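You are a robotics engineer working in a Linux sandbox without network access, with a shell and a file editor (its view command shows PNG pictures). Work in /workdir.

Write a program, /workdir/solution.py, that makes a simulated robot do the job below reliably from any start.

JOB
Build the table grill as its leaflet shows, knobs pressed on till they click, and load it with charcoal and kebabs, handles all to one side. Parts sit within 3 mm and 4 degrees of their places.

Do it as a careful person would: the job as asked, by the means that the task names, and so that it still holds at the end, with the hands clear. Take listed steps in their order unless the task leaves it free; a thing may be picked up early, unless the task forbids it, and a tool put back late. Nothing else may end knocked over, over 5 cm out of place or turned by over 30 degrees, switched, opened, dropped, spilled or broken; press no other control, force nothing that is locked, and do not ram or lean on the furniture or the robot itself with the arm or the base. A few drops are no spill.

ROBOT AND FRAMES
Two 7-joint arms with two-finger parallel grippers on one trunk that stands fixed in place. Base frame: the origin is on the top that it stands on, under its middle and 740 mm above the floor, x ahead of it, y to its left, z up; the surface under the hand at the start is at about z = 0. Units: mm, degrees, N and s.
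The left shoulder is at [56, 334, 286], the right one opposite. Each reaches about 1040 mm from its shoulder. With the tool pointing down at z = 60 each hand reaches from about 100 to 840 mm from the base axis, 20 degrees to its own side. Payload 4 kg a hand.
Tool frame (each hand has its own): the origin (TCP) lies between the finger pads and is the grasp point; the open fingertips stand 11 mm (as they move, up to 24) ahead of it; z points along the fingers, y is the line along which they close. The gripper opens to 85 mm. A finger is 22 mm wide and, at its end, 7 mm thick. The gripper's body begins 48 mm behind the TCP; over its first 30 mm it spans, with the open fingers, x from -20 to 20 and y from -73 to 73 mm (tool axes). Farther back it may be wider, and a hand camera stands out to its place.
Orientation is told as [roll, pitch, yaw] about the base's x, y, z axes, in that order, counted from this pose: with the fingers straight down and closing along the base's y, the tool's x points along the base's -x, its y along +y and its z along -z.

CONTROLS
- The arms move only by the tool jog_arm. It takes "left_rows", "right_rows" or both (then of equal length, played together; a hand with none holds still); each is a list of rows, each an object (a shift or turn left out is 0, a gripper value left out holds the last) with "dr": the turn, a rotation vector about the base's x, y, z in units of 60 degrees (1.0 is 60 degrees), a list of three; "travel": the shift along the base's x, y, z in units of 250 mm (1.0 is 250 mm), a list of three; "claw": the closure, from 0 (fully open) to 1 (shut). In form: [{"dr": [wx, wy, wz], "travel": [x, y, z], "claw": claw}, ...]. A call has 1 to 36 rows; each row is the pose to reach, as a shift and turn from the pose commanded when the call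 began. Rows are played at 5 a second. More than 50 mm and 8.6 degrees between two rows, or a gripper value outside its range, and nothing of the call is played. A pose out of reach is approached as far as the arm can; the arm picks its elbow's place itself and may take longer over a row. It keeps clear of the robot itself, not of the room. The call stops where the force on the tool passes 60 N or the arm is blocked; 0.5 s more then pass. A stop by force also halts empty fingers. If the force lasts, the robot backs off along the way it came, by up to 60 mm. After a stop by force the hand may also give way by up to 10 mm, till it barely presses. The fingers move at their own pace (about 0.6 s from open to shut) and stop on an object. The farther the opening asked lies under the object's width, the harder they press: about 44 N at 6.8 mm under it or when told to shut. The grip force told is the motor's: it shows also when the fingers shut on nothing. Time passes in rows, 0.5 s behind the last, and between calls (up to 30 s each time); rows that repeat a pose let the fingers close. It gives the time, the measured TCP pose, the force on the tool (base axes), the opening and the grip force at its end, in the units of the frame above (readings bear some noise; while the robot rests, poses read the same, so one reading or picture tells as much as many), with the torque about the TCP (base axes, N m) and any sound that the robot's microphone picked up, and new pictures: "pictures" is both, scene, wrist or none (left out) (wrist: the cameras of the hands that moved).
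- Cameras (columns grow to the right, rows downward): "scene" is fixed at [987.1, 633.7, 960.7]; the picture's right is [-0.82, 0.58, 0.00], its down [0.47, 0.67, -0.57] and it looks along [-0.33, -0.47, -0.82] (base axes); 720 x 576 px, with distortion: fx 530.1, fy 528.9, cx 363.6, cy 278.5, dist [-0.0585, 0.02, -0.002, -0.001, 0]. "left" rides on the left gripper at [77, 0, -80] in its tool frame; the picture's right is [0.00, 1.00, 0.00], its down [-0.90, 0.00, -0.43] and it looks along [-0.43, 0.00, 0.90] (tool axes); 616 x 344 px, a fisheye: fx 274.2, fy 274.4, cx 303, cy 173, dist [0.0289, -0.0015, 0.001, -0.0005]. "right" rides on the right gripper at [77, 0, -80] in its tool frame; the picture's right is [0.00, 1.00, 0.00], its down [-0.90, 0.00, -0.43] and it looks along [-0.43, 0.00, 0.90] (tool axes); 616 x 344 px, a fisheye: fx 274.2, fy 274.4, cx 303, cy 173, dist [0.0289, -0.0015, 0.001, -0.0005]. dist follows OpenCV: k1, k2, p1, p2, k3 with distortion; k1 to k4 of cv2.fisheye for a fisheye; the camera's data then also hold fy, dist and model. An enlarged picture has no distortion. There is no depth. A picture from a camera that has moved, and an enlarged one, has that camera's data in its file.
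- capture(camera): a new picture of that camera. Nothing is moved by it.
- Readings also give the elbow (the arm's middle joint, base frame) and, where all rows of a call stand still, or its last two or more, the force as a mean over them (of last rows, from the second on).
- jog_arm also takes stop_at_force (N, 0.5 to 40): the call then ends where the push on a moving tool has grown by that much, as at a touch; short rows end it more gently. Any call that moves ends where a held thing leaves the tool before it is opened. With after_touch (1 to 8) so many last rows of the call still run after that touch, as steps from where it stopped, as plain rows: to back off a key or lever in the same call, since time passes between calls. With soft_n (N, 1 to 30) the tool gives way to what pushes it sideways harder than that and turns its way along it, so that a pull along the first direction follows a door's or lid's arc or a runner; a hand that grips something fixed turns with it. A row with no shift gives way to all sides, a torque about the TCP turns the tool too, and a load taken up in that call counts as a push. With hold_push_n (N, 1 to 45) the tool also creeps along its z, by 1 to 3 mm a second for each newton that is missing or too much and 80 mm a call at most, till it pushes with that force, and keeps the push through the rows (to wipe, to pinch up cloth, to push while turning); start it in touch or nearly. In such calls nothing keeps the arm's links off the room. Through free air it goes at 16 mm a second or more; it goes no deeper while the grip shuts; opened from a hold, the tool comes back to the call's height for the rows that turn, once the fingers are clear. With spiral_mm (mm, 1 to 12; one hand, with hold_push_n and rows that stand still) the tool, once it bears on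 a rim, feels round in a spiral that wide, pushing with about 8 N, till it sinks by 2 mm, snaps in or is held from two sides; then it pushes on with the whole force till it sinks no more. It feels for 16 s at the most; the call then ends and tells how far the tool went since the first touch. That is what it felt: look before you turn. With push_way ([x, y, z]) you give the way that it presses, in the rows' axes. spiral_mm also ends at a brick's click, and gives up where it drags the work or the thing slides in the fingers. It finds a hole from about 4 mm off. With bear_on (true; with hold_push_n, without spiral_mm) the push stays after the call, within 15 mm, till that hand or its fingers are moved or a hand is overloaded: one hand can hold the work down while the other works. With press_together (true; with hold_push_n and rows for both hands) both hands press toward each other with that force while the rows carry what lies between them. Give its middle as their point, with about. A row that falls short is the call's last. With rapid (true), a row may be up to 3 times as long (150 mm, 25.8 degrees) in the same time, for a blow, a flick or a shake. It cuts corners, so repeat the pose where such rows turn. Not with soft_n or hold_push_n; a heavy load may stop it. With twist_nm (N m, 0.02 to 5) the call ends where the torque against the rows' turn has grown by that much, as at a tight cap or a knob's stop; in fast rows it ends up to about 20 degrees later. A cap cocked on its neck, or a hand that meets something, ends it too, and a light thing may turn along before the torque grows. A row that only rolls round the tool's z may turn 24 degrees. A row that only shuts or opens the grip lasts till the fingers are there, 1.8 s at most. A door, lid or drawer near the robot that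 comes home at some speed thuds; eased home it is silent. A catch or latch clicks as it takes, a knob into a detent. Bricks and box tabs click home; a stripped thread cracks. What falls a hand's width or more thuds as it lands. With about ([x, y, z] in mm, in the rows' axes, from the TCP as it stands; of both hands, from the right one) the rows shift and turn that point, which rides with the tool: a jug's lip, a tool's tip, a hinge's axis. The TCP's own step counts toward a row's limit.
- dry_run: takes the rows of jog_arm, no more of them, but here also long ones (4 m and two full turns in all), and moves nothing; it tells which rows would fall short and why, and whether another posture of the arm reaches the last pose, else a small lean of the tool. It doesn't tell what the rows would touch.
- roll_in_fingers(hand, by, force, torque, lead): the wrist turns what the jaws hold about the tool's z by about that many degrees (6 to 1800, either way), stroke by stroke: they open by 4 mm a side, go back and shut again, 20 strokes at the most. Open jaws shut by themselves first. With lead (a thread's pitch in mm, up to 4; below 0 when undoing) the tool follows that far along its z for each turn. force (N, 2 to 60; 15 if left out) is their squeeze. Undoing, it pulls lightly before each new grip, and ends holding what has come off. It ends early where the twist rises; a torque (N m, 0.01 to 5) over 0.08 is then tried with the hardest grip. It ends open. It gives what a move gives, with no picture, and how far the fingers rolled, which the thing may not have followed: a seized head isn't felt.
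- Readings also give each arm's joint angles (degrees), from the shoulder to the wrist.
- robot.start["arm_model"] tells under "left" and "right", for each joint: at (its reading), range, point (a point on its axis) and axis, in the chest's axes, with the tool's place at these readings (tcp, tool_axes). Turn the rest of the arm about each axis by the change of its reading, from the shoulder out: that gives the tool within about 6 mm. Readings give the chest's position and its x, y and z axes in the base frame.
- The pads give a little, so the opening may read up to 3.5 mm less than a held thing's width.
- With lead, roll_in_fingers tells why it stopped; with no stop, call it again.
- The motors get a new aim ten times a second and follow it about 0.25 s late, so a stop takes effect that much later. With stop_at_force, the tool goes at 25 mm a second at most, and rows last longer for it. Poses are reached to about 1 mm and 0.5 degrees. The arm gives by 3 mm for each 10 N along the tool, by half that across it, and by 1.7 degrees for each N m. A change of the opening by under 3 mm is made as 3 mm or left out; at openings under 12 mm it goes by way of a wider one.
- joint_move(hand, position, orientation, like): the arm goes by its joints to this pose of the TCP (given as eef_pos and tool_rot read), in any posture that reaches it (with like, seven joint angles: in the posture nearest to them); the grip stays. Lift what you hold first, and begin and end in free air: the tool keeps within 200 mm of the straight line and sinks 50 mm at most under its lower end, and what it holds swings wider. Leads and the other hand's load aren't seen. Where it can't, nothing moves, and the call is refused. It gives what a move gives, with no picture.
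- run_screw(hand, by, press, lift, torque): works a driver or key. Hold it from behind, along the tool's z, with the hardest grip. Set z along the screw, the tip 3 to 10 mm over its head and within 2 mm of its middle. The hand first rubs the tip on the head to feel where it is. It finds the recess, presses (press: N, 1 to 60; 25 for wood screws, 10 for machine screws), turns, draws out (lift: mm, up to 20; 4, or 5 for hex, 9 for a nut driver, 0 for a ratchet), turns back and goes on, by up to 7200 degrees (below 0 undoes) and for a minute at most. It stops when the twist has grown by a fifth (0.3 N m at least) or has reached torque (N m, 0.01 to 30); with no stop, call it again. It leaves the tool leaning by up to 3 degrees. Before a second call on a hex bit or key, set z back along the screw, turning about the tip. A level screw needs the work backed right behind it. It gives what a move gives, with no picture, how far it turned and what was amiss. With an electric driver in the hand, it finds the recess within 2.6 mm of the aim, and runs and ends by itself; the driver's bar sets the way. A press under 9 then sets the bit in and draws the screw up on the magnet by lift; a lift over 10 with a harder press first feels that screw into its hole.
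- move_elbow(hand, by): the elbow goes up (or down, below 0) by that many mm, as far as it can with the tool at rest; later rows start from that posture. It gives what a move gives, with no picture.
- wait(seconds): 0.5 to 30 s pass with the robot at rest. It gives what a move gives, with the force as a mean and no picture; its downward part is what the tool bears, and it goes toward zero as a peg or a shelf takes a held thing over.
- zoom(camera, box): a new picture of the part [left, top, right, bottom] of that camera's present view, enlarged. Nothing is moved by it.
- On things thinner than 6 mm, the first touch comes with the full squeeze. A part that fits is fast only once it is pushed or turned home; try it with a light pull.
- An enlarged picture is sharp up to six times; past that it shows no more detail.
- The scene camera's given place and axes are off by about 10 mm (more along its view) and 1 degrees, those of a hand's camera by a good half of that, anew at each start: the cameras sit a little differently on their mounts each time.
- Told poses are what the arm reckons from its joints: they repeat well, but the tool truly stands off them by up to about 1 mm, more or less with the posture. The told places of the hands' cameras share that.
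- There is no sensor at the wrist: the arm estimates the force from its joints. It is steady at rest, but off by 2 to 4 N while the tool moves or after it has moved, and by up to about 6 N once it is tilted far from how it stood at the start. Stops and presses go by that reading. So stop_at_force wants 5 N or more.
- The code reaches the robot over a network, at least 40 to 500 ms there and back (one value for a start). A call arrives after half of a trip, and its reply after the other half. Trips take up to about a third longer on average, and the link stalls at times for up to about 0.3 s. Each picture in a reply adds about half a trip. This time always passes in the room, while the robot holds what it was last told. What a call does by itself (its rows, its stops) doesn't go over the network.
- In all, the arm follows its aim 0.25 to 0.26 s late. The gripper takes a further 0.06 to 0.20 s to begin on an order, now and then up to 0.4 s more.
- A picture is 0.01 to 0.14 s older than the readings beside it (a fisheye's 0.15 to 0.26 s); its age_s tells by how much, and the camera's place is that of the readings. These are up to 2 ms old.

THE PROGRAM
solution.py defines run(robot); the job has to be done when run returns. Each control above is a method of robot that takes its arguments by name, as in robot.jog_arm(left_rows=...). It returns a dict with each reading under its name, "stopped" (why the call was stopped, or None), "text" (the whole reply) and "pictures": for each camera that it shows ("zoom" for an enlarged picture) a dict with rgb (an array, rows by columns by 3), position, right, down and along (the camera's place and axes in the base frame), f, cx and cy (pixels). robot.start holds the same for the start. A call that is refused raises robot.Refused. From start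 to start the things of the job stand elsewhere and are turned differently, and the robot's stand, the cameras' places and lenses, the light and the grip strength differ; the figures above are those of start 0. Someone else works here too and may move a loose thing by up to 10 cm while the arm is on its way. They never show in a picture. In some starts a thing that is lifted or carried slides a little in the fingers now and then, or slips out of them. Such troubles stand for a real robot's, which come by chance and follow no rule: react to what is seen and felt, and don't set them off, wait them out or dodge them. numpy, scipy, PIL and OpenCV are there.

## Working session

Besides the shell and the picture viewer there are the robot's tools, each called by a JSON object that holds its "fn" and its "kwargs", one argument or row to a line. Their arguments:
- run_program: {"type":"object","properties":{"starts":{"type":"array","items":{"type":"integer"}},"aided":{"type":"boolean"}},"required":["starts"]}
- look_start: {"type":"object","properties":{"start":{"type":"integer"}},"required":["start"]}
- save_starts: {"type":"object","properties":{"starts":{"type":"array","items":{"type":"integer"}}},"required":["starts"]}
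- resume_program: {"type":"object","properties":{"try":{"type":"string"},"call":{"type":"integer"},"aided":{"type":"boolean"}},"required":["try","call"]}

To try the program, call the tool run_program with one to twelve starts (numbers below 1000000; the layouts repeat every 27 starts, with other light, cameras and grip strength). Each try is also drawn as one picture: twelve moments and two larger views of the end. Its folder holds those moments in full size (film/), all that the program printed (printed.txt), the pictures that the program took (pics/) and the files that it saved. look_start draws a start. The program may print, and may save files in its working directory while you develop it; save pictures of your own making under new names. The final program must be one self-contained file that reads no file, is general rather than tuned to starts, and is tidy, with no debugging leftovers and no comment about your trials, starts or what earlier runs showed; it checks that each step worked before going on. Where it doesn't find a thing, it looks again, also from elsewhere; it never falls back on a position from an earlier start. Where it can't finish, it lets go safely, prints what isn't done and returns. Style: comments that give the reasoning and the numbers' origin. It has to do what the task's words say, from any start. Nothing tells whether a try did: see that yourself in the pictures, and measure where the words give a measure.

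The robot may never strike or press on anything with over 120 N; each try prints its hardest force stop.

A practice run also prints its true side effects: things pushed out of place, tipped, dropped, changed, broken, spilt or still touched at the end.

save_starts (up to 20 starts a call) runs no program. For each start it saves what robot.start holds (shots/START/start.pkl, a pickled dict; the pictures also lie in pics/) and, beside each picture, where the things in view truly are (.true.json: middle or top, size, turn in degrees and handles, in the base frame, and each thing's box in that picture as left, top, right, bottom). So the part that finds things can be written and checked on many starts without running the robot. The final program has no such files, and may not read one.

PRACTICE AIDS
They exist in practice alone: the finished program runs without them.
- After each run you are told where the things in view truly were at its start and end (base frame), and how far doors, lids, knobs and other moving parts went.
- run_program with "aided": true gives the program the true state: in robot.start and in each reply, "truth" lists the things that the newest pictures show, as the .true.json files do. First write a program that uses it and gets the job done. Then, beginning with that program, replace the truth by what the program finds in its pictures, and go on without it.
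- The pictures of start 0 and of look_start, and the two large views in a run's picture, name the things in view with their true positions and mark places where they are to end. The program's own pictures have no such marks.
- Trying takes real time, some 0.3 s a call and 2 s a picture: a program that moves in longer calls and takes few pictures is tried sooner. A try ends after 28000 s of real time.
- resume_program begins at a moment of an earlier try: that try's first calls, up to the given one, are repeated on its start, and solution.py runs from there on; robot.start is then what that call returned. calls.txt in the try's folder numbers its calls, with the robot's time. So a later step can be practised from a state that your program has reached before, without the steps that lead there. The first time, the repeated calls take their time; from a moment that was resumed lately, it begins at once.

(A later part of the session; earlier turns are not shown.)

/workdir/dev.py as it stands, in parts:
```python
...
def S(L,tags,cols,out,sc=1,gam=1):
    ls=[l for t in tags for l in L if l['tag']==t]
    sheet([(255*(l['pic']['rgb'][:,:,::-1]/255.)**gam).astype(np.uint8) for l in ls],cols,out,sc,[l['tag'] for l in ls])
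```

View /workdir/view/s1.png

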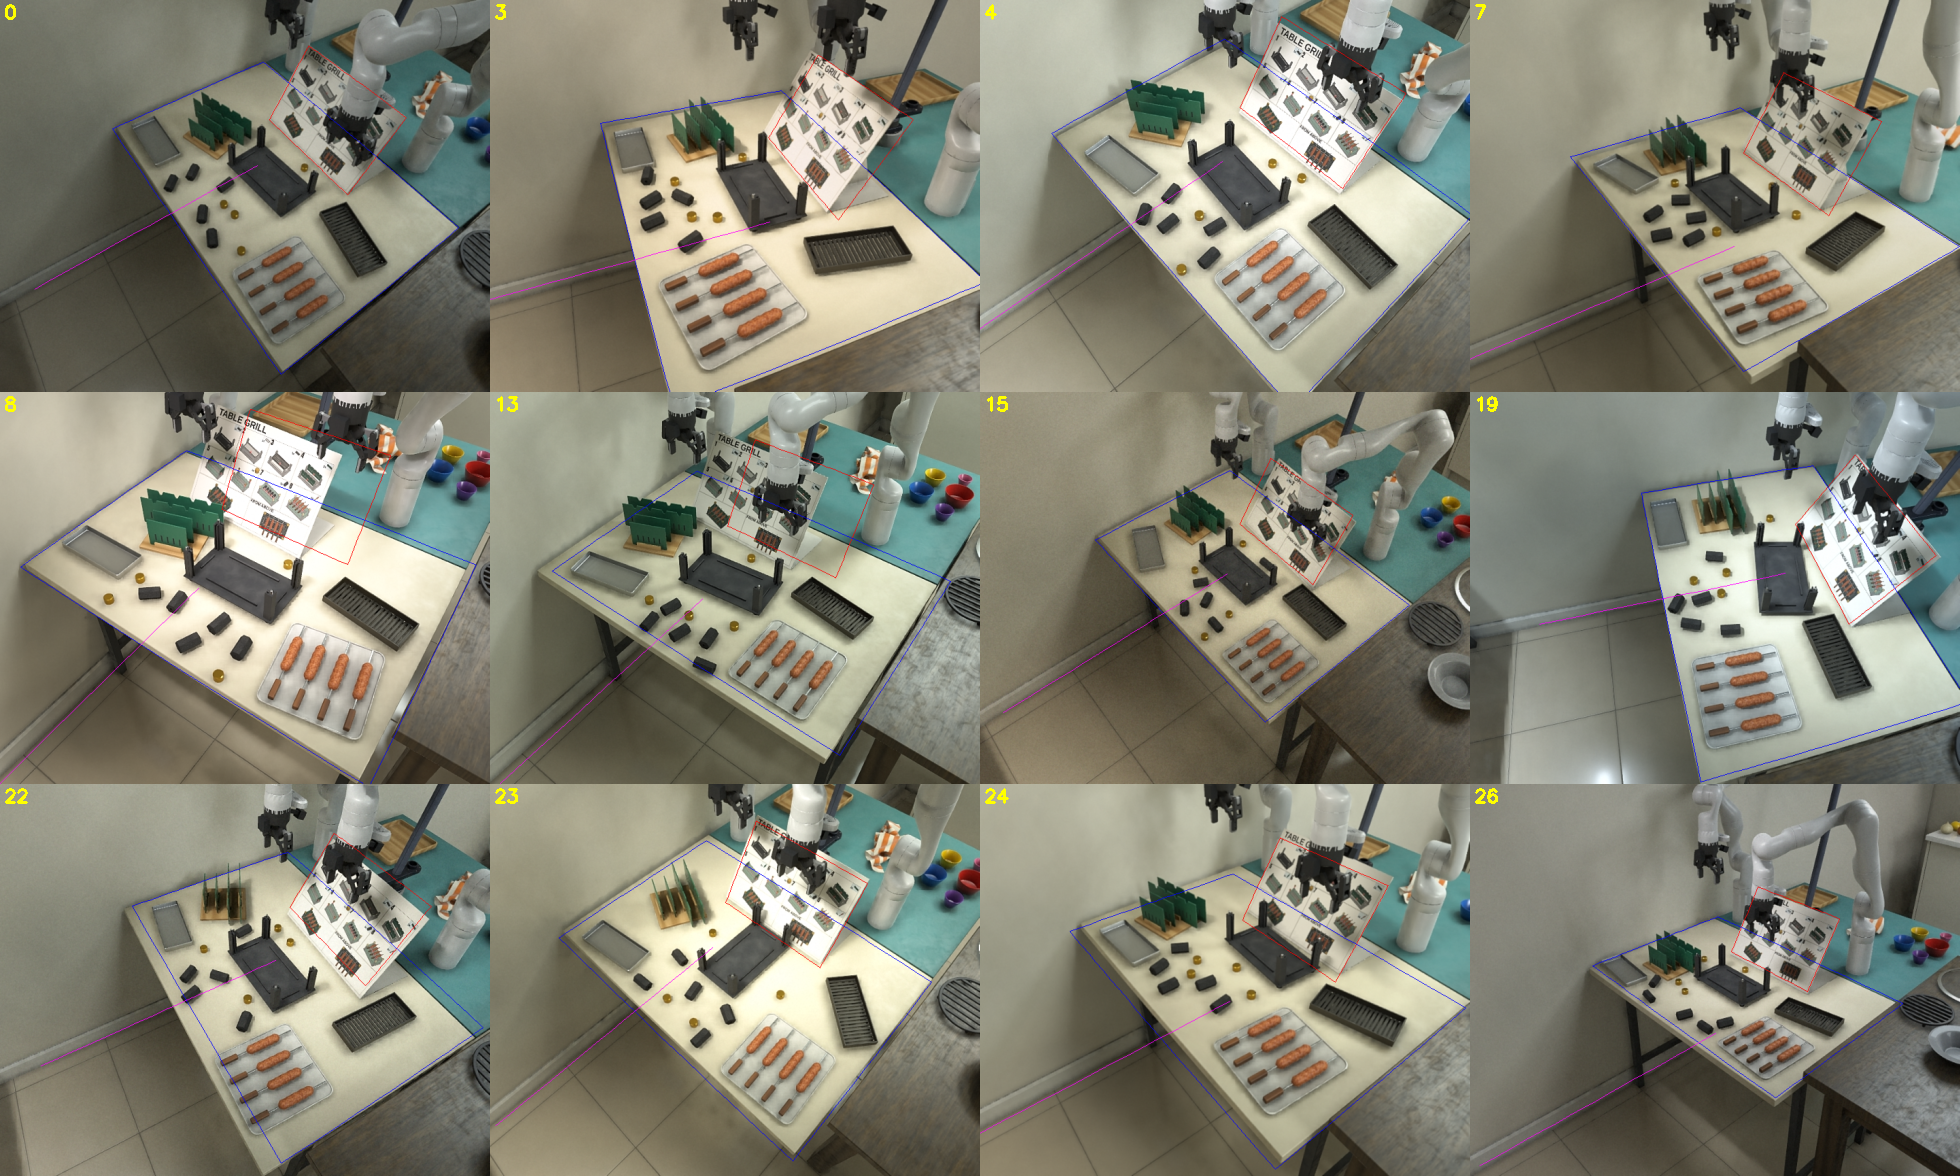

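```bash
cd /workdir; ls; ls src view runs; cat src/a_geometry.py; cat src/b_vision.py; cat src/c_models.py
```

```text
ba0.py
ba1.py
dev.py
devfit.py
explib.py
pics
runs
sheet.py
shots
solution.py
src
start0
t1.py
t2.py
t3.py
t4.py
t5.py
t6.py
tab.py
tri.py
view
runs:
003_start0
004_start23
005_start0

src:
a_geometry.py
b_vision.py
c_models.py

view:
s1.png
s2.png
s3.png
import itertools

import cv2
import numpy as np
from scipy.spatial import ConvexHull
from scipy.spatial.transform import Rotation

# ----------------------------------------------------------------------------
# Poses are 4 x 4 matrices; lengths are in mm and angles in degrees.
# ----------------------------------------------------------------------------
UP = np.array([0.0, 0.0, 1.0])


def pose(x=0.0, y=0.0, z=0.0, yaw=0.0):
    c, s = np.cos(np.radians(yaw)), np.sin(np.radians(yaw))
    return np.array([[c, -s, 0, x], [s, c, 0, y], [0, 0, 1, z], [0, 0, 0, 1.0]])


def from_axes(axes, origin=(0, 0, 0)):
    T = np.eye(4)
    T[:3, :3], T[:3, 3] = axes, origin
    return T


def twist(v):
    """The pose of a shift v[:3] and a rotation vector v[3:]."""
    return from_axes(cv2.Rodrigues(np.radians(np.array(v[3:6], float)))[0], v[:3])


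def turn(x=0.0, y=0.0, z=0.0):
    return twist([0, 0, 0, x, y, z])


def inverse(T):
    return from_axes(T[:3, :3].T, -T[:3, :3].T @ T[:3, 3])


def apply(T, points):
    return np.asarray(points, float) @ T[:3, :3].T + T[:3, 3]


def shifted(T, by):
    return pose(*by) @ T


def rotation_vector(R):
    return Rotation.from_matrix(R[:3, :3]).as_rotvec(degrees=True)


def yaw_of(T):
    return np.degrees(np.arctan2(T[1, 0], T[0, 0]))


def tilt_of(T):
    return np.degrees(np.arccos(np.clip(abs(T[2, 2]), 0, 1)))


def wrap(angle, period=360.0):
    return (angle + period / 2) % period - period / 2


def unit(v):
    return v / np.maximum(np.linalg.norm(v, axis=-1, keepdims=True), 1e-9)


def apart(A, B):
    """Distance and angle between two poses."""
    return np.linalg.norm(A[:3, 3] - B[:3, 3]), np.linalg.norm(rotation_vector(A @ inverse(B)))


# ----------------------------------------------------------------------------
# Shapes are unions of convex solids, each given by its corner points.
# ----------------------------------------------------------------------------
def box(xs, ys, zs):
    return np.array(list(itertools.product(xs, ys, zs)), float)


def lathe(profile, centre=(0, 0), sides=24):
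    """A solid of revolution about z, from (radius, z) pairs."""
    a = np.linspace(0, 2 * np.pi, sides, endpoint=False)
    return np.array([(centre[0] + r * np.cos(t), centre[1] + r * np.sin(t), z)
                     for r, z in profile for t in a])


class Solids:
    """Convex solids as stacks of half-spaces, for line-of-sight and clearance tests."""

    def __init__(self, planes=()):
        self.planes = list(planes)

    def at(self, T):
        return Solids(p @ inverse(T) for p in self.planes)

    def __add__(self, other):
        return Solids(self.planes + other.planes)

    def hide(self, points, eye):
        """Which points have a solid between them and the eye."""
        hidden = np.zeros(len(points), bool)
        rays = eye - points
        # A ray begins 0.3 mm off its point, so that a face doesn't hide its own edge.
        begin = 0.3 / np.linalg.norm(rays, axis=1)
        for p in self.planes:
            height = points @ p[:, :3].T + p[:, 3] + 0.02
            slope = rays @ p[:, :3].T
            t = -height / np.where(np.abs(slope) < 1e-9, 1e-9, slope)
            enter = np.where(slope < -1e-9, t, -np.inf).max(1)
            leave = np.where(slope >= -1e-9, t, np.inf).min(1)
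            hidden |= np.maximum(enter, begin) < np.minimum(leave, 1)
        return hidden

    def distance(self, points):
        """A lower bound of each point's distance from the solids; negative inside."""
        best = np.full(len(points), np.inf)
        for p in self.planes:
            best = np.minimum(best, (points @ p[:, :3].T + p[:, 3]).max(1))
        return best


class Shape(Solids):
    """Solids with sample points along their edges, as a camera would see them."""

    def __init__(self, corners, step=4.0, keep=None):
        hulls = [ConvexHull(c) for c in corners]
        super().__init__(np.unique(h.equations.round(6), axis=0) for h in hulls)
        self.corners = np.vstack(corners)
        rows = []
        for i, hull in enumerate(hulls):
            edges = np.array(list(self._edge_samples(hull, step)))
            others = Solids(self.planes[:i] + self.planes[i + 1:])
            rows.append(edges[others.distance(edges[:, 0]) > 0.05])  # seams don't show
        rows = np.vstack(rows)
        if keep is not None:
            rows = rows[keep(rows[:, 0], rows[:, 1])]
        self.points, self.tangents, self.face_a, self.face_b = rows.transpose(1, 0, 2)
        # Facets of a round surface meet at under 20 degrees and show only in outline.
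        self.creased = np.sum(self.face_a * self.face_b, 1) < np.cos(np.radians(20))

    @staticmethod
    def _edge_samples(hull, step):
        for a, neighbours in enumerate(hull.neighbors):
            for k, b in enumerate(neighbours):
                na, nb = hull.equations[a, :3], hull.equations[b, :3]
                if a < b and na @ nb < 0.9999:
                    p, q = hull.points[np.delete(hull.simplices[a], k)]
                    n = max(1, int(np.linalg.norm(q - p) / step))
                    for t in (np.arange(n) + 0.5) / n:
                        yield p + t * (q - p), unit(q - p), na, nb

    def edges_from(self, eye):
        """Indices of the edge samples in view of the eye, and which of them are outline."""
        rays = eye - self.points
        a, b = np.sum(rays * self.face_a, 1) > 0, np.sum(rays * self.face_b, 1) > 0
        seen = np.flatnonzero((a != b) | (a & b & self.creased))
        seen = seen[~self.hide(self.points[seen], eye)]
        return seen, (a != b)[seen]


# ----------------------------------------------------------------------------
# Pictures, and the fit of a shape's edges to them.
# ----------------------------------------------------------------------------
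class Picture:
    """A picture with the pose of its camera (x right, y down, z along the view)."""

    def __init__(self, data, camera, hand_pose=None):
        self.rgb = np.ascontiguousarray(data["rgb"])
        self.smooth = cv2.GaussianBlur(self.rgb.astype(np.float32), (0, 0), 0.8)
        self.size = np.array(self.rgb.shape[1::-1])
        self.focal = np.array([data["f"], data.get("fy", data["f"])])
        self.centre = np.array([data["cx"], data["cy"]])
        self.model, self.dist = data.get("model"), data.get("dist")
        self.camera, self.hand_pose = camera, hand_pose

    def pixels(self, local):
        """Pixels of points given in the camera's frame (OpenCV's lens models)."""
        xy = local[..., :2] / np.maximum(local[..., 2:], 1e-3)
        r2 = np.maximum(np.sum(xy * xy, -1, keepdims=True), 1e-12)
        k = self.dist
        if self.model == "fisheye":
            t = np.arctan(np.sqrt(r2))
            xy = xy * t * np.polyval([*k[::-1], 1], t * t) / np.sqrt(r2)
        elif self.model == "radial":
            r2 = np.minimum(r2, 4)
            xy = (xy * np.polyval([k[4], k[1], k[0], 1], r2) + r2 * [k[3], k[2]]
                  + 2 * xy * (xy @ [k[3], k[2]])[..., None])
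        return self.centre + self.focal * xy

    def project(self, points):
        return self.pixels(apply(inverse(self.camera), points))

    def holds(self, pixels, margin=0):
        return np.all((pixels >= margin) & (pixels <= self.size - 1 - margin), -1)

    def sample(self, pixels, image=None):
        pixels = pixels.astype(np.float32)
        return cv2.remap(self.smooth if image is None else image, pixels[..., 0], pixels[..., 1],
                         cv2.INTER_LINEAR, borderMode=cv2.BORDER_REPLICATE)

    def edge_strength(self, pixels, normals, reach):
        """Colour change across each edge sample, from -reach to reach pixels.

        It is taken relative to the brightness there, so that it is alike in dim
        and bright light and on black parts."""
        across = np.arange(-reach - 1, reach + 2)[None, :, None] * normals[:, None]
        along = normals[:, None, ::-1] * [1, -1]
        strip = sum(self.sample(pixels[:, None] + across + s * along) for s in (-2, 0, 2)) / 3
        change = np.sqrt(np.mean((strip[:, 2:] - strip[:, :-2]) ** 2, -1))
        return change / (np.maximum(strip[:, 2:], strip[:, :-2]).mean(-1) + 40)


class Sight:
    """One shape in one picture. place(x) is its pose in the camera's frame for the
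    unknowns x; screens are solids in that frame which may hide it."""

    FAINT, CLEAR = 0.03, 0.14  # edge strengths: the picture's grain, and a sure edge

    def __init__(self, picture, shape, place, screens=Solids()):
        self.picture, self.shape, self.place, self.screens = picture, shape, place, screens

    def measure(self, x, sigma, most_reach):
        """Look across the edges as placed by x, as far as the spread sigma of x asks for."""
        picture, T = self.picture, self.place(x)
        seen, outline = self.shape.edges_from(inverse(T)[:3, 3])
        points = self.shape.points[seen]
        local = apply(T, points)
        pixels = picture.pixels(local)
        ahead = picture.pixels(apply(T, points + self.shape.tangents[seen])) - pixels
        # An edge seen end-on has no direction in the picture.
        foreshortening = np.linalg.norm(ahead, axis=1) * np.abs(local[:, 2]) / picture.focal[0]
        ok = picture.holds(pixels, 4) & (local[:, 2] > 20) & (foreshortening > 0.15)
        ok &= ~self.screens.hide(local, np.zeros(3))
        self.index, self.outline, self.pixels = seen[ok], outline[ok], pixels[ok]
        if not ok.any():
            return False
        points, self.normals = points[ok], unit(ahead[ok])[:, ::-1] * [1, -1]
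        self.slopes = np.zeros((len(points), len(x)))
        for k in np.flatnonzero(sigma):
            moved = self.place(x + 0.01 * np.eye(len(x))[k])
            if not np.array_equal(moved, T):
                step = picture.pixels(apply(moved, points)) - self.pixels
                self.slopes[:, k] = np.sum(step * self.normals, 1) / 0.01
        self.spread = np.percentile(np.linalg.norm(self.slopes * sigma, axis=1), 80)
        self.reach = int(np.clip(2.5 * self.spread, 5, most_reach))
        s = picture.edge_strength(self.pixels, self.normals, self.reach + 1)
        left, mid, right = s[:, :-2], s[:, 1:-1], s[:, 2:]
        # Peaks of the strength, placed between pixels by a parabola. A faint peak
        # beside a strong one is mostly the ringing of the camera's sharpening.
        beside = cv2.dilate(s, np.ones((1, 9), np.uint8))[:, 1:-1]
        peak = (mid >= left) & (mid > right) & (mid > 0.25 * beside)
        self.peaks = peak * np.clip((mid - self.FAINT) / (self.CLEAR - self.FAINT), 0, 1) ** 0.5
        self.offsets = np.arange(-self.reach, self.reach + 1) + np.clip(
            0.5 * (right - left) / np.maximum(2 * mid - left - right, 1e-6), -0.5, 0.5)
        return True

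    def score(self, steps, width):
        """How many samples would lie on a peak, for each of many steps of the unknowns."""
        o = np.arange(-self.reach, self.reach + 1)
        near = np.exp(-0.5 * ((o[:, None] - o[None]) / width) ** 2).astype(np.float32)
        table = np.minimum(self.peaks.astype(np.float32) @ near, 1)
        table = np.pad(table - table.mean(1, keepdims=True), ((0, 0), (1, 1)))
        column = np.clip(np.rint(steps @ self.slopes.T) + self.reach + 1, 0, table.shape[1] - 1)
        return table[np.arange(len(table)), column.astype(int)].sum(1)

    def match(self, step, width):
        """Each sample's offset to the peaks near it after a step, and the weight of that."""
        miss = self.offsets - (self.slopes @ step)[:, None]
        near = self.peaks * np.exp(-0.5 * (miss / width) ** 2)
        total = near.sum(1)
        return (near * miss).sum(1) / (total + 1e-9), np.minimum(total, 1)


class Fit:
    """The unknowns x, each with a prior spread sigma about 0, that lay the sights' edges
    on the pictures. A random search over the prior comes first, so that a parallel edge
    near by doesn't trap the least squares that follow."""

    def __init__(self, sights, sigma, tries=1500, most_reach=60):
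        self.sigma = sigma = np.array(sigma, float)
        self.x, self.support, self.count = np.zeros(len(sigma)), 0.0, 0
        self.covariance = np.diag(sigma ** 2)
        rng = np.random.default_rng(0)
        self.sights = [s for s in sights if s.measure(self.x, sigma, most_reach)]
        if not self.sights:
            return
        widths = [np.clip(s.spread / 5, 1.5, 8) for s in self.sights]
        steps = rng.normal(size=(tries, len(sigma))) * sigma * rng.uniform(0.2, 1.2, (tries, 1))
        steps[0] = 0
        scores = sum(s.score(steps, w) for s, w in zip(self.sights, widths))
        results = [self._settle(steps[k], widths) for k in np.argsort(-scores)[:6]]
        self.x = max(results, key=lambda r: r[1])[0]
        for width in (2.0, 1.2):
            self.sights = [s for s in sights if s.measure(self.x, sigma, 6)]
            if not self.sights:
                return
            step, _, self.covariance = self._settle(0 * self.x, [width] * len(self.sights))
            self.x = self.x + step
        hits = [s.match(step, 1.5)[1] > 0.25 for s in self.sights]
        for s, hit in zip(self.sights, hits):
            s.hits = hit
        outline = np.concatenate([hit[s.outline] for s, hit in zip(self.sights, hits)])
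        self.count = len(outline)
        self.support = outline.mean() if self.count else 0.0

    def _settle(self, step, widths):
        free = self.sigma > 0
        prior = np.diag(self.sigma[free] ** -2.0)
        step = step.copy()
        for shrink in (1.5, 1, 1, 0.7, 0.5, 0.35, 0.25, 0.25):
            H, g, score = prior.copy(), -prior @ (self.x + step)[free], 0.0
            for sight, width in zip(self.sights, widths):
                width = max(1.0, width * shrink)
                miss, weight = sight.match(step, width)
                J = sight.slopes[:, free]
                # Neighbouring samples err alike, so each counts as good to 2 widths only.
                H += J.T @ (J * weight[:, None]) / (2 * width) ** 2
                g += J.T @ (weight * miss) / (2 * width) ** 2
                score += weight.sum()
            step[free] += np.linalg.solve(H, g)
        covariance = np.zeros((len(step), len(step)))
        covariance[np.ix_(free, free)] = np.linalg.inv(H)
        return step, score, covariance


def frame_solids():
    solids = [box((-137, 137), (-77, 77), (7, 10))]
    for su, sv in itertools.product((-1, 1), repeat=2):
        post = [box((119, 132), (59, 72), (10, 110)),
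                lathe([(3, 110), (3, 119), (2, 120)], (125.5, 65.5), 20)]
        for inner, mouth, outer in ((-2.2, -4.3, -6), (2.2, 4.3, 6)):
            cheek = [(outer, 10), (inner, 10), (inner, 106), (mouth, 110), (outer, 110)]
            post.append(np.array([(u, 65 + d, z) for u in (111, 119) for d, z in cheek]))
            post.append(np.array([(125 + d, v, z) for v in (51, 59) for d, z in cheek]))
        solids += [p * [su, sv, 1] for p in post]
    for s in (-1, 1):
        solids += [box((-80, 80), (s * 49.5, s * 53.5), (10, 14)), box((s * 113.5, s * 117.5), (-30, 30), (10, 14))]
    return solids
```

```bash
cd /workdir; cat dev.py devfit.py explib.py sheet.py; cat solution.py | tail -60
```

```text
import json,cv2,pickle,numpy as np
from scipy.spatial.transform import Rotation as Rot
from scipy.optimize import least_squares
np.set_printoptions(precision=2,suppress=True,linewidth=160)
def loadpic(base):
    d=json.load(open(base+'.json'))
    for k in ('position','right','down','along','dist'):
        if k in d: d[k]=np.array(d[k],float)
    d['rgb']=cv2.imread(base+'.png')[:,:,::-1].copy()
    return d
def ray(p,uv):
    uv=np.atleast_2d(np.array(uv,float))
    x=(uv[:,0]-p['cx'])/p['f'];y=(uv[:,1]-p['cy'])/p.get('fy',p['f'])
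    return x[:,None]*p['right']+y[:,None]*p['down']+p['along']
def onz(p,uv,z=0):
    r=ray(p,uv); return p['position']+r*((z-p['position'][2])/r[:,2])[:,None]
from sheet import sheet
def S(L,tags,cols,out,sc=1,gam=1):
    ls=[l for t in tags for l in L if l['tag']==t]
    sheet([(255*(l['pic']['rgb'][:,:,::-1]/255.)**gam).astype(np.uint8) for l in ls],cols,out,sc,[l['tag'] for l in ls])
from dev import *
import time
exec(open('src/a_geometry.py').read()); exec(open('src/b_vision.py').read()); exec(open('src/c_models.py').read())
R0=np.diag([-1.,1,-1])
_a=np.radians(25.5)
MOUNT=from_axes(np.array([[0,1,0],[-np.cos(_a),0,-np.sin(_a)],[-np.sin(_a),0,np.cos(_a)]]).T,(77,0,-80))
def toolpose(r,h): return from_axes(Rot.from_euler('xyz',r[h+'_tool_rot'],degrees=True).as_matrix()@R0,r[h+'_eef_pos'])
def told(p): return from_axes(np.c_[p['right'],p['down'],p['along']],p['position'])
def mkpic(l,mode=1,m=np.zeros(6)):
    if l['cam']=='scene': return Picture(l['pic'],told(l['pic'])@twist(m))
    H=toolpose(l['read'],l['cam'])
    c=told(l['pic'])
    if mode==1: c=H@MOUNT
    if mode==2: c[:3,3]=(H@MOUNT)[:3,3]
    return Picture(l['pic'],c@twist(m),H)
def draw(sights,k=1,gam=.7):
    out={}
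    for s in sights:
        if id(s.picture) not in out:
            out[id(s.picture)]=cv2.resize((255*(s.picture.rgb[:,:,::-1]/255.)**gam).astype(np.uint8),None,fx=k,fy=k,interpolation=cv2.INTER_CUBIC)
        im=out[id(s.picture)]
        for p,h in zip(s.pixels,getattr(s,'hits',np.ones(len(s.pixels)))):
            cv2.circle(im,tuple(np.round(((p+.5)*k-.5)*16).astype(int)),16,(0,255,0) if h else (0,0,255),-1,cv2.LINE_AA,4)
    return list(out.values())
import copy
class PShape:
    """shape with dims; dev only"""
    def __init__(s,fn,dims,step=4,keep=None):
        s.fn,s.dims=fn,dict(dims); s.names=list(dims)
        cs=fn(**dims); s.shape=Shape(cs,step,keep); C=np.vstack(cs)
        sh=s.shape; I=[];J=[];T=[]
        own=np.concatenate([[k]*len(c) for k,c in enumerate(cs)])
        for p,t in zip(sh.points,sh.tangents):
            d=C-p; a=d@t; on=np.linalg.norm(d-a[:,None]*t,axis=1)<1e-4
            best=None
            for k in np.unique(own[on]):
                f=np.flatnonzero(on&(own==k)&(a>0));b=np.flatnonzero(on&(own==k)&(a<0))
                if len(f) and len(b): best=(b[np.argmin(a[b])],f[np.argmax(a[f])])
            i,j=best;I.append(i);J.append(j);T.append(-a[i]/(a[j]-a[i]))
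        T=np.array(T)[:,None];s.D=[]
        for n in s.names:
            d=dict(dims);d[n]+=1e-3;dC=(np.vstack(fn(**d))-C)/1e-3
            s.D.append(dC[I]*(1-T)+dC[J]*T)
        s.D=np.array(s.D)
class PSight(Sight):
    def __init__(s,pic,ps,place,k0,screens=Solids()):
        super().__init__(pic,copy.copy(ps.shape),place,screens);s.ps=ps;s.k0=k0
    def measure(s,x,sigma,most):
        n=len(s.ps.names);d=x[s.k0:s.k0+n]
        if np.any(d): 
            new=Shape.__new__(Shape);new.__dict__.update(s.ps.shape.__dict__);new.points=s.ps.shape.points+np.tensordot(d,s.ps.D,1)
            new.edges_from=s.ps.shape.edges_from; s.shape=new
        if not super().measure(x,sigma,most): return False
        T=s.place(x);P=s.shape.points[s.index]
        for k in range(n):
            s.slopes[:,s.k0+k]=np.sum((s.picture.pixels(apply(T,P+.01*s.ps.D[k][s.index]))-s.pixels)*s.normals,1)/.01
        return True
def fitdims(ls,fn,dims,T,m,sig,fixed=(),mode=0,step=2,iters=4,dsig=.7,jit=0,intool=False,msig=np.zeros(6),screens=None,keep=None):
    dims=dict(dims);m=np.array(m,float);grp={}
    for l in ls: grp.setdefault(l['read']['t'],len(grp))
    k0=12+6*len(grp)
    for it in range(iters):
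        ps=PShape(fn,dims,step,keep);pics=[mkpic(l,mode,m) for l in ls]
        sg=np.array([0 if k in fixed or it==0 else dsig for k in dims])
        def place(x,p,g): return inverse(p.camera@twist(x[:6])@twist(x[12+6*g:18+6*g]))@(p.hand_pose if intool else np.eye(4))@T@twist(x[6:12])
        f=Fit([PSight(p,ps,lambda x,p=p,g=grp[l['read']['t']]:place(x,p,g),k0,screens.at(inverse(p.camera)) if screens else Solids()) for p,l in zip(pics,ls)],np.r_[msig,np.array(sig)*(1 if it==0 else .3),np.array([.3,.3,.3,.05,.05,.05]*len(grp))*jit,sg],tries=1500 if it==0 else 1,most_reach=60 if it==0 else 10)
        T=T@twist(f.x[6:12]);m=m+f.x[:6]
        for k,d in zip(dims,f.x[k0:]):dims[k]+=d
    print(T[:3,3],round(yaw_of(T),2),round(tilt_of(T),2),'sup %.2f'%f.support,{k:round(float(v),2) for k,v in dims.items()},m if np.any(msig) else '')
    f.T,f.m,f.dims,f.jit=T,m,dims,f.x[12:k0].reshape(-1,6)
    return f
import numpy as np, pickle, time, os
from scipy.spatial.transform import Rotation as Rot
R0=np.diag([-1.,1,-1])
def Rtool(yaw=0,pitch=0,roll=0):
    # yaw about z after tilting
    return Rot.from_euler('xyz',[roll,pitch,yaw],degrees=True).as_matrix()@R0
class X:
    def __init__(s,robot):
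        s.r=robot; s.last=robot.start; s.log=[]; s.claw={'left':0,'right':0}
    def pose(s,h):
        return np.array(s.last[h+'_eef_pos']),Rot.from_euler('xyz',s.last[h+'_tool_rot'],degrees=True).as_matrix()@R0
    def go(s,h,p=None,R=None,claw=None,step=45,astep=8,hold=1,**kw):
        p0,Ra=s.pose(h)
        p=p0 if p is None else np.array(p,float); R=Ra if R is None else R
        w=Rot.from_matrix(R@Ra.T).as_rotvec(degrees=True); d=p-p0
        n=int(max(1,np.ceil(np.linalg.norm(d)/step),np.ceil(np.linalg.norm(w)/astep)))
        rows=[{'travel':list(d*k/n/250),'dr':list(w*k/n/60)} for k in list(range(1,n+1))+[n]*hold]
        if claw is not None:
            for r in rows: r['claw']=claw
        t=time.time()
        s.last=s.r.jog_arm(**{h+'_rows':rows},**kw)
        pp,RR=s.pose(h)
        print('go',h,p.round(1),'err',(pp-p).round(1),Rot.from_matrix(RR@R.T).as_rotvec(degrees=True).round(2),'q',s.last[h+'_joint angles'],'F',s.last[h+'_force'],'gap',s.last[h+'_finger_gap'],s.last['stopped'],'t',s.last['t'],'real %.1f'%(time.time()-t))
        return s.last
    def keep(s,tag,h,r):
        for k,p in r['pictures'].items():
            s.log.append(dict(tag=tag,cam=h,kind=k,pic=p,read={a:b for a,b in s.last.items() if a!='pictures'},rr={a:b for a,b in r.items() if a!='pictures'}))
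    def cap(s,h,tag=''):
        t=time.time();r=s.r.capture(camera=h); s.keep(tag,h,r); s.pic=r['pictures'][h]; print('cap',tag,'real %.1f'%(time.time()-t)); return s.pic
    def zoomat(s,h,P,rad,tag=''):
        p=s.pic
        d=np.array(P,float)-p['position']; c=np.array([d@p['right'],d@p['down'],d@p['along']])
        if h=='scene':
            u=p['cx']+p['f']*c[0]/c[2];v=p['cy']+p['f']*c[1]/c[2]
        else:
            r=np.hypot(c[0],c[1]);th=np.arctan2(r,c[2]);td=th*(1+.0289*th**2)
            u=p['cx']+p['f']*td*c[0]/r;v=p['cy']+p['f']*td*c[1]/r
        w=p['f']*np.arctan(rad/np.linalg.norm(d))
        H,W=p['rgb'].shape[:2]
        box=[max(0,u-w),max(0,v-w),min(W,u+w),min(H,v+w)]
        t=time.time()
        try: r=s.r.zoom(camera=h,box=[float(b) for b in box])
        except s.r.Refused as e:
            print('zoom refused',tag,box,e);return
        print('zoom',tag,np.round(box),r['pictures']['zoom']['f'],'real %.1f'%(time.time()-t))
        s.keep(tag,h,r)
    def save(s,n='log.pkl'):
        pickle.dump(s.log,open(n,'wb')); print(os.getcwd())
import sys, cv2, numpy as np
def sheet(files, cols, out, scale=1.0, labels=None):
    ims=[cv2.imread(f) if isinstance(f,str) else f for f in files]
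    ims=[cv2.resize(i,None,fx=scale,fy=scale,interpolation=cv2.INTER_AREA if scale<1 else cv2.INTER_CUBIC) for i in ims]
    h=max(i.shape[0] for i in ims); w=max(i.shape[1] for i in ims)
    rows=(len(ims)+cols-1)//cols
    S=np.zeros((rows*h,cols*w,3),np.uint8)
    for k,i in enumerate(ims):
        S[k//cols*h:k//cols*h+i.shape[0],k%cols*w:k%cols*w+i.shape[1]]=i
        if labels: cv2.putText(S,str(labels[k]),(k%cols*w+4,k//cols*h+18),0,0.6,(0,255,255),2)
    cv2.imwrite(out,S)
    def zoomat(s,h,P,rad,tag=''):
        p=s.pic
        d=np.array(P,float)-p['position']; c=np.array([d@p['right'],d@p['down'],d@p['along']])
        if h=='scene':
            u=p['cx']+p['f']*c[0]/c[2];v=p['cy']+p['f']*c[1]/c[2]
        else:
            r=np.hypot(c[0],c[1]);th=np.arctan2(r,c[2]);td=th*(1+.0289*th**2)
            u=p['cx']+p['f']*td*c[0]/r;v=p['cy']+p['f']*td*c[1]/r
        w=p['f']*np.arctan(rad/np.linalg.norm(d))
        H,W=p['rgb'].shape[:2]
        box=[max(0,u-w),max(0,v-w),min(W,u+w),min(H,v+w)]
        t=time.time()
        try: r=s.r.zoom(camera=h,box=[float(b) for b in box])
        except s.r.Refused as e:
            print('zoom refused',tag,box,e);return
        print('zoom',tag,np.round(box),r['pictures']['zoom']['f'],'real %.1f'%(time.time()-t))
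        s.keep(tag,h,r)
    def save(s,n='log.pkl'):
        pickle.dump(s.log,open(n,'wb')); print(os.getcwd())
def run(robot):
    x=X(robot)
    print(robot.start.keys())
    C=np.array([524.,100,0]);a=np.radians(94);U=np.array([np.cos(a),np.sin(a),0]);V=np.array([-np.sin(a),np.cos(a),0])
    posts=[C+i*120*U+j*62*V+[0,0,100] for i in (-1,1) for j in (-1,1)]
    x.go('right',[400,-300,400])
    def view(h,target,yaw,dist,tag,pitch=0):
        R=Rtool(yaw,pitch)
        al=R@np.array([-.43,0,.903]); 
        # aim a little above the picture's middle, clear of the fingers
        al=R@np.array([-.30,0,.954])
        cam=np.array(target)-al*dist
        x.go(h,cam-R@np.array([77,0,-80]),R,hold=2); x.cap(h,tag)
    for yaw in (0,90,180,270):
        view('left',C+[0,0,40],yaw,330,f'frame{yaw}')
        x.zoomat('left',C+[0,0,40],170,f'frame{yaw}z')
        for k,P in enumerate(posts): x.zoomat('left',P-[0,0,20],55,f'frame{yaw}p{k}')
    view('left',[300,80,100],180,330,'leaflet',pitch=-25)
    x.zoomat('left',[320,180,45],70,'above');x.zoomat('left',[320,-20,45],70,'done')
    x.zoomat('left',[283,130,110],65,'s7');x.zoomat('left',[283,230,110],65,'s8');x.zoomat('left',[240,130,185],65,'s3');x.zoomat('left',[283,30,110],65,'s6')
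    view('left',C+[0,0,40],90,360,'x')
    for k,P in enumerate(posts):
        if k in (2,3):
            view('left',P,[0,0,60,120][k],190,f'post{k}',pitch=10)
            x.zoomat('left',P,30,f'post{k}z')
    x.go('left',[480,300,300],Rtool(0))
    for yaw in (0,90):
        view('left',[460,417,10],yaw,260,f'grate{yaw}')
        x.zoomat('left',[460,417,10],130,f'grate{yaw}z')
        x.zoomat('left',[438,315,10],60,f'grate{yaw}e')
    view('left',[700,420,10],0,280,'keb'); x.zoomat('left',[700,420,10],150,'kebz');x.zoomat('left',[780,390,10],55,'kebh');x.zoomat('left',[620,400,10],55,'kebt')
    view('left',[662,40,10],0,260,'briq'); x.zoomat('left',[662,40,10],50,'briqz');x.zoomat('left',[700,110,10],50,'knob')
    x.go('left',[480,400,350],Rtool(0))
    for g in (0,.3,.6,.8,1.):
        x.go('left',claw=g,hold=3);p=x.cap('left',f'claw{g}')
        x.zoomat('left',x.pose('left')[0],70,f'claw{g}z')
    for yaw in (0,-80):
        view('right',[560,-175,50],yaw,300,f'rack{yaw}')
        x.zoomat('right',[560,-175,50],140,f'rack{yaw}z')
    view('right',[761,-270,10],0,280,'pan');x.zoomat('right',[761,-270,10],130,'panz')
    x.save()
```

View /workdir/start0/pics/000_scene.png

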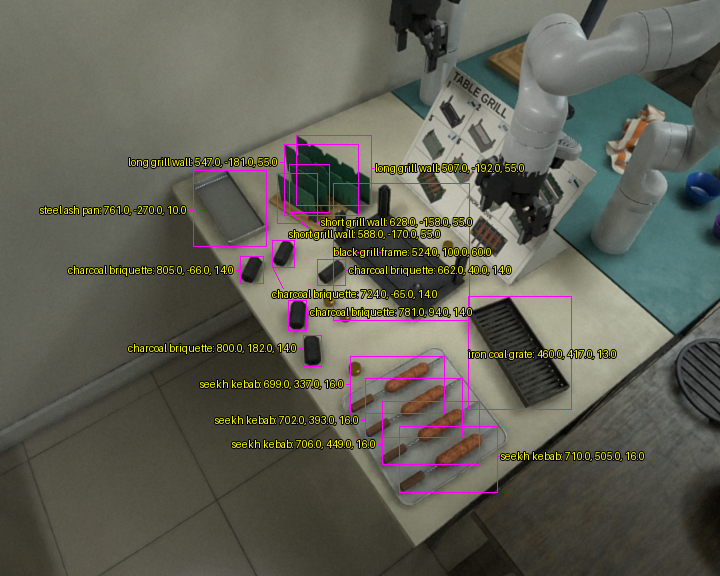

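```bash
cd /workdir; cat > t7.py <<'E'
from dev import *
L=pickle.load(open('runs/005_start0/log.pkl','rb'))
print([l['tag'] for l in L])
S(L,['frame0z','kebz','kebh','kebt','rack0z','rack-80z','panz','briqz','knob'],3,'view/s1.png',0.75,0.8)
S(L,['frame0','keb','rack0','pan'],2,'view/s2.png',1,0.8)
print(L[0]['rr']['text'])
print(L[0]['read']['text'])
E
python t7.py; cat tab.py; cat shots/0/pics/000_scene.true.json | head -60
```

```text
['frame0', 'frame0z', 'frame0p0', 'frame0p1', 'frame0p2', 'frame0p3', 'frame90', 'frame90z', 'frame90p0', 'frame90p1', 'frame90p2', 'frame90p3', 'frame180', 'frame180z', 'frame180p0', 'frame180p1', 'frame180p2', 'frame180p3', 'frame270', 'frame270z', 'frame270p0', 'frame270p1', 'frame270p2', 'frame270p3', 'leaflet', 'above', 'done', 's7', 's8', 's3', 's6', 'x', 'post2', 'post2z', 'post3', 'post3z', 'grate0', 'grate0z', 'grate0e', 'grate90', 'grate90z', 'grate90e', 'keb', 'kebz', 'kebh', 'kebt', 'briq', 'briqz', 'knob', 'claw0', 'claw0z', 'claw0.3', 'claw0.3z', 'claw0.6', 'claw0.6z', 'claw0.8', 'claw0.8z', 'claw1.0', 'claw1.0z', 'rack0', 'rack0z', 'rack-80', 'rack-80z', 'pan', 'panz']
taken
t: 3.9
left_eef_pos: [502.1, 100.3, 274.6]
left_tool_rot: [-0.1, 0.0, 0.0]
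left_force: [-0.9, 0.7, 0.9]
left_mean force: [-0.94, 0.43, 1.1]
left_ft_torque: [0.02, -0.26, -0.01]
left_finger_gap: 85.0
left_grasp_force: 0.0
left_joint angles: [-4.0, 39.5, -60.5, 75.3, 33.8, 83.7, 126.2]
left_elbow: [322.0, 357.1, 614.0]
right_eef_pos: [399.6, -300.2, 399.9]
right_tool_rot: [0.0, 0.0, 0.0]
right_force: [1.8, 1.1, -1.1]
right_mean force: [1.87, 1.18, -1.11]
right_ft_torque: [-0.39, 0.49, -0.1]
right_finger_gap: 85.0
right_grasp_force: 0.1
right_joint angles: [-0.1, 3.8, -5.3, 85.5, 0.3, 90.7, 174.8]
right_elbow: [87.1, -335.1, 705.9]
left joints allow a turn about the tool's z of: [70.0, -340.0]
chest position: [0.0, 0.1, 285.7]
chest axes: [[1.0, -0.0001, 0.0], [0.0001, 1.0, 0.0], [0.0, 0.0, 1.0]]
import json,pickle,numpy as np,collections
D=collections.defaultdict(list)
for s in range(40):
    T=json.load(open(f'shots/{s}/pics/000_scene.true.json'))['things']
    st=pickle.load(open(f'shots/{s}/start.pkl','rb'))
    line=f'{s:2d} '
    for t in T:
        D[t['name']].append(t['centre']+[t['yaw']]+t['size']+t['foot_top_z'])
    for n in ['black grill frame','steel ash pan','iron coal grate']:
        for t in T:
            if t['name']==n: line+=f" {n.split()[-1]} {t['centre']} {t['yaw']:.0f}"
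    W=sorted([t for t in T if 'wall' in t['name']],key=lambda t:t['centre'][0])
    line+=' '+''.join(t['name'][0] for t in W)+f" {W[0]['centre'][:2]} {W[0]['yaw']:.0f}"
    K=[t for t in T if 'kebab' in t['name']]
    line+=f" keb {len(K)} {K[0]['centre'][:2]} {K[0]['yaw']:.0f} nb {sum('briq' in t['name'] for t in T)}"
    print(line)
    print('      ',st['left_eef_pos'],st['left_tool_rot'],st['right_eef_pos'],st['right_tool_rot'],st['chest position'],st['pictures']['scene']['position'])
for n,v in D.items():
    v=np.array(v); print(n,len(v),v.min(0),v.max(0))
{"time_s": 0.0, "things": [{"name": "black grill frame", "centre": [524.0, 100.0, 60.0], "size": [274.0, 154.0, 120.0], "yaw": 94.0, "tilt": 0, "foot_top_z": [0.0, 120.0], "box": [333, 183, 469, 320]}, {"name": "steel ash pan", "centre": [761.0, -270.0, 10.0], "size": [224.0, 96.0, 20.0], "yaw": 88.0, "tilt": 0, "foot_top_z": [0.0, 20.0], "box": [193, 170, 266, 246]}, {"name": "iron coal grate", "centre": [460.0, 417.0, 13.0], "size": [224.0, 96.0, 26.0], "yaw": 78.0, "tilt": 0, "foot_top_z": [0.0, 26.0], "box": [468, 296, 571, 409]}, {"name": "long grill wall", "centre": [547.0, -181.0, 55.0], "size": [235.0, 3.0, 90.0], "yaw": 106.0, "tilt": 0, "foot_top_z": [10.0, 100.0], "box": [284, 144, 358, 215]}, {"name": "short grill wall", "centre": [628.0, -158.0, 55.0], "size": [116.0, 3.0, 90.0], "yaw": 106.0, "tilt": 0, "foot_top_z": [10.0, 100.0], "box": [277, 173, 317, 223]}, {"name": "long grill wall", "centre": [507.0, -192.0, 55.0], "size": [235.0, 3.0, 90.0], "yaw": 106.0, "tilt": 0, "foot_top_z": [10.0, 100.0], "box": [296, 135, 371, 205]}, {"name": "short grill wall", "centre": [588.0, -170.0, 55.0], "size": [116.0, 3.0, 90.0], "yaw": 106.0, "tilt": 0, "foot_top_z": [10.0, 100.0], "box": [289, 164, 329, 212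]}, {"name": "charcoal briquette", "centre": [805.0, -66.0, 14.0], "size": [33.0, 54.0, 29.0], "yaw": -49.0, "tilt": 0, "foot_top_z": [0.0, 29.0], "box": [240, 256, 263, 283]}, {"name": "charcoal briquette", "centre": [724.0, -65.0, 14.0], "size": [33.0, 54.0, 29.0], "yaw": -52.0, "tilt": 0, "foot_top_z": [0.0, 29.0], "box": [272, 240, 294, 267]}, {"name": "charcoal briquette", "centre": [781.0, 94.0, 14.0], "size": [33.0, 54.0, 29.0], "yaw": -36.0, "tilt": 0, "foot_top_z": [0.0, 29.0], "box": [288, 300, 306, 330]}, {"name": "charcoal briquette", "centre": [662.0, 40.0, 14.0], "size": [33.0, 54.0, 29.0], "yaw": -80.0, "tilt": 0, "foot_top_z": [0.0, 29.0], "box": [317, 259, 345, 285]}, {"name": "charcoal briquette", "centre": [800.0, 182.0, 14.0], "size": [33.0, 54.0, 29.0], "yaw": -27.0, "tilt": 0, "foot_top_z": [0.0, 29.0], "box": [303, 335, 321, 366]}, {"name": "seekh kebab", "centre": [699.0, 337.0, 16.0], "size": [24.0, 214.0, 24.0], "yaw": 86.0, "tilt": 0, "foot_top_z": [4.0, 28.0], "box": [350, 356, 444, 413]}, {"name": "seekh kebab", "centre": [702.0, 393.0, 16.0], "size": [24.0, 214.0, 24.0], "yaw": 86.0, "tilt": 0, "foot_top_z": [4.0, 28.0], "box": [365, 378, 462, 437]}, {"name": "seekh kebab", "centre": [706.0, 449.0, 16.0], "size": [24.0, 214.0, 24.0], "yaw": 86.0, "tilt": 0, "foot_top_z": [4.0, 28.0], "box": [382, 401, 479, 464]}, {"name": "seekh kebab", "centre": [710.0, 505.0, 16.0], "size": [24.0, 214.0, 24.0], "yaw": 86.0, "tilt": 0, "foot_top_z": [4.0, 28.0], "box": [399, 426, 497, 492]}]}
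```

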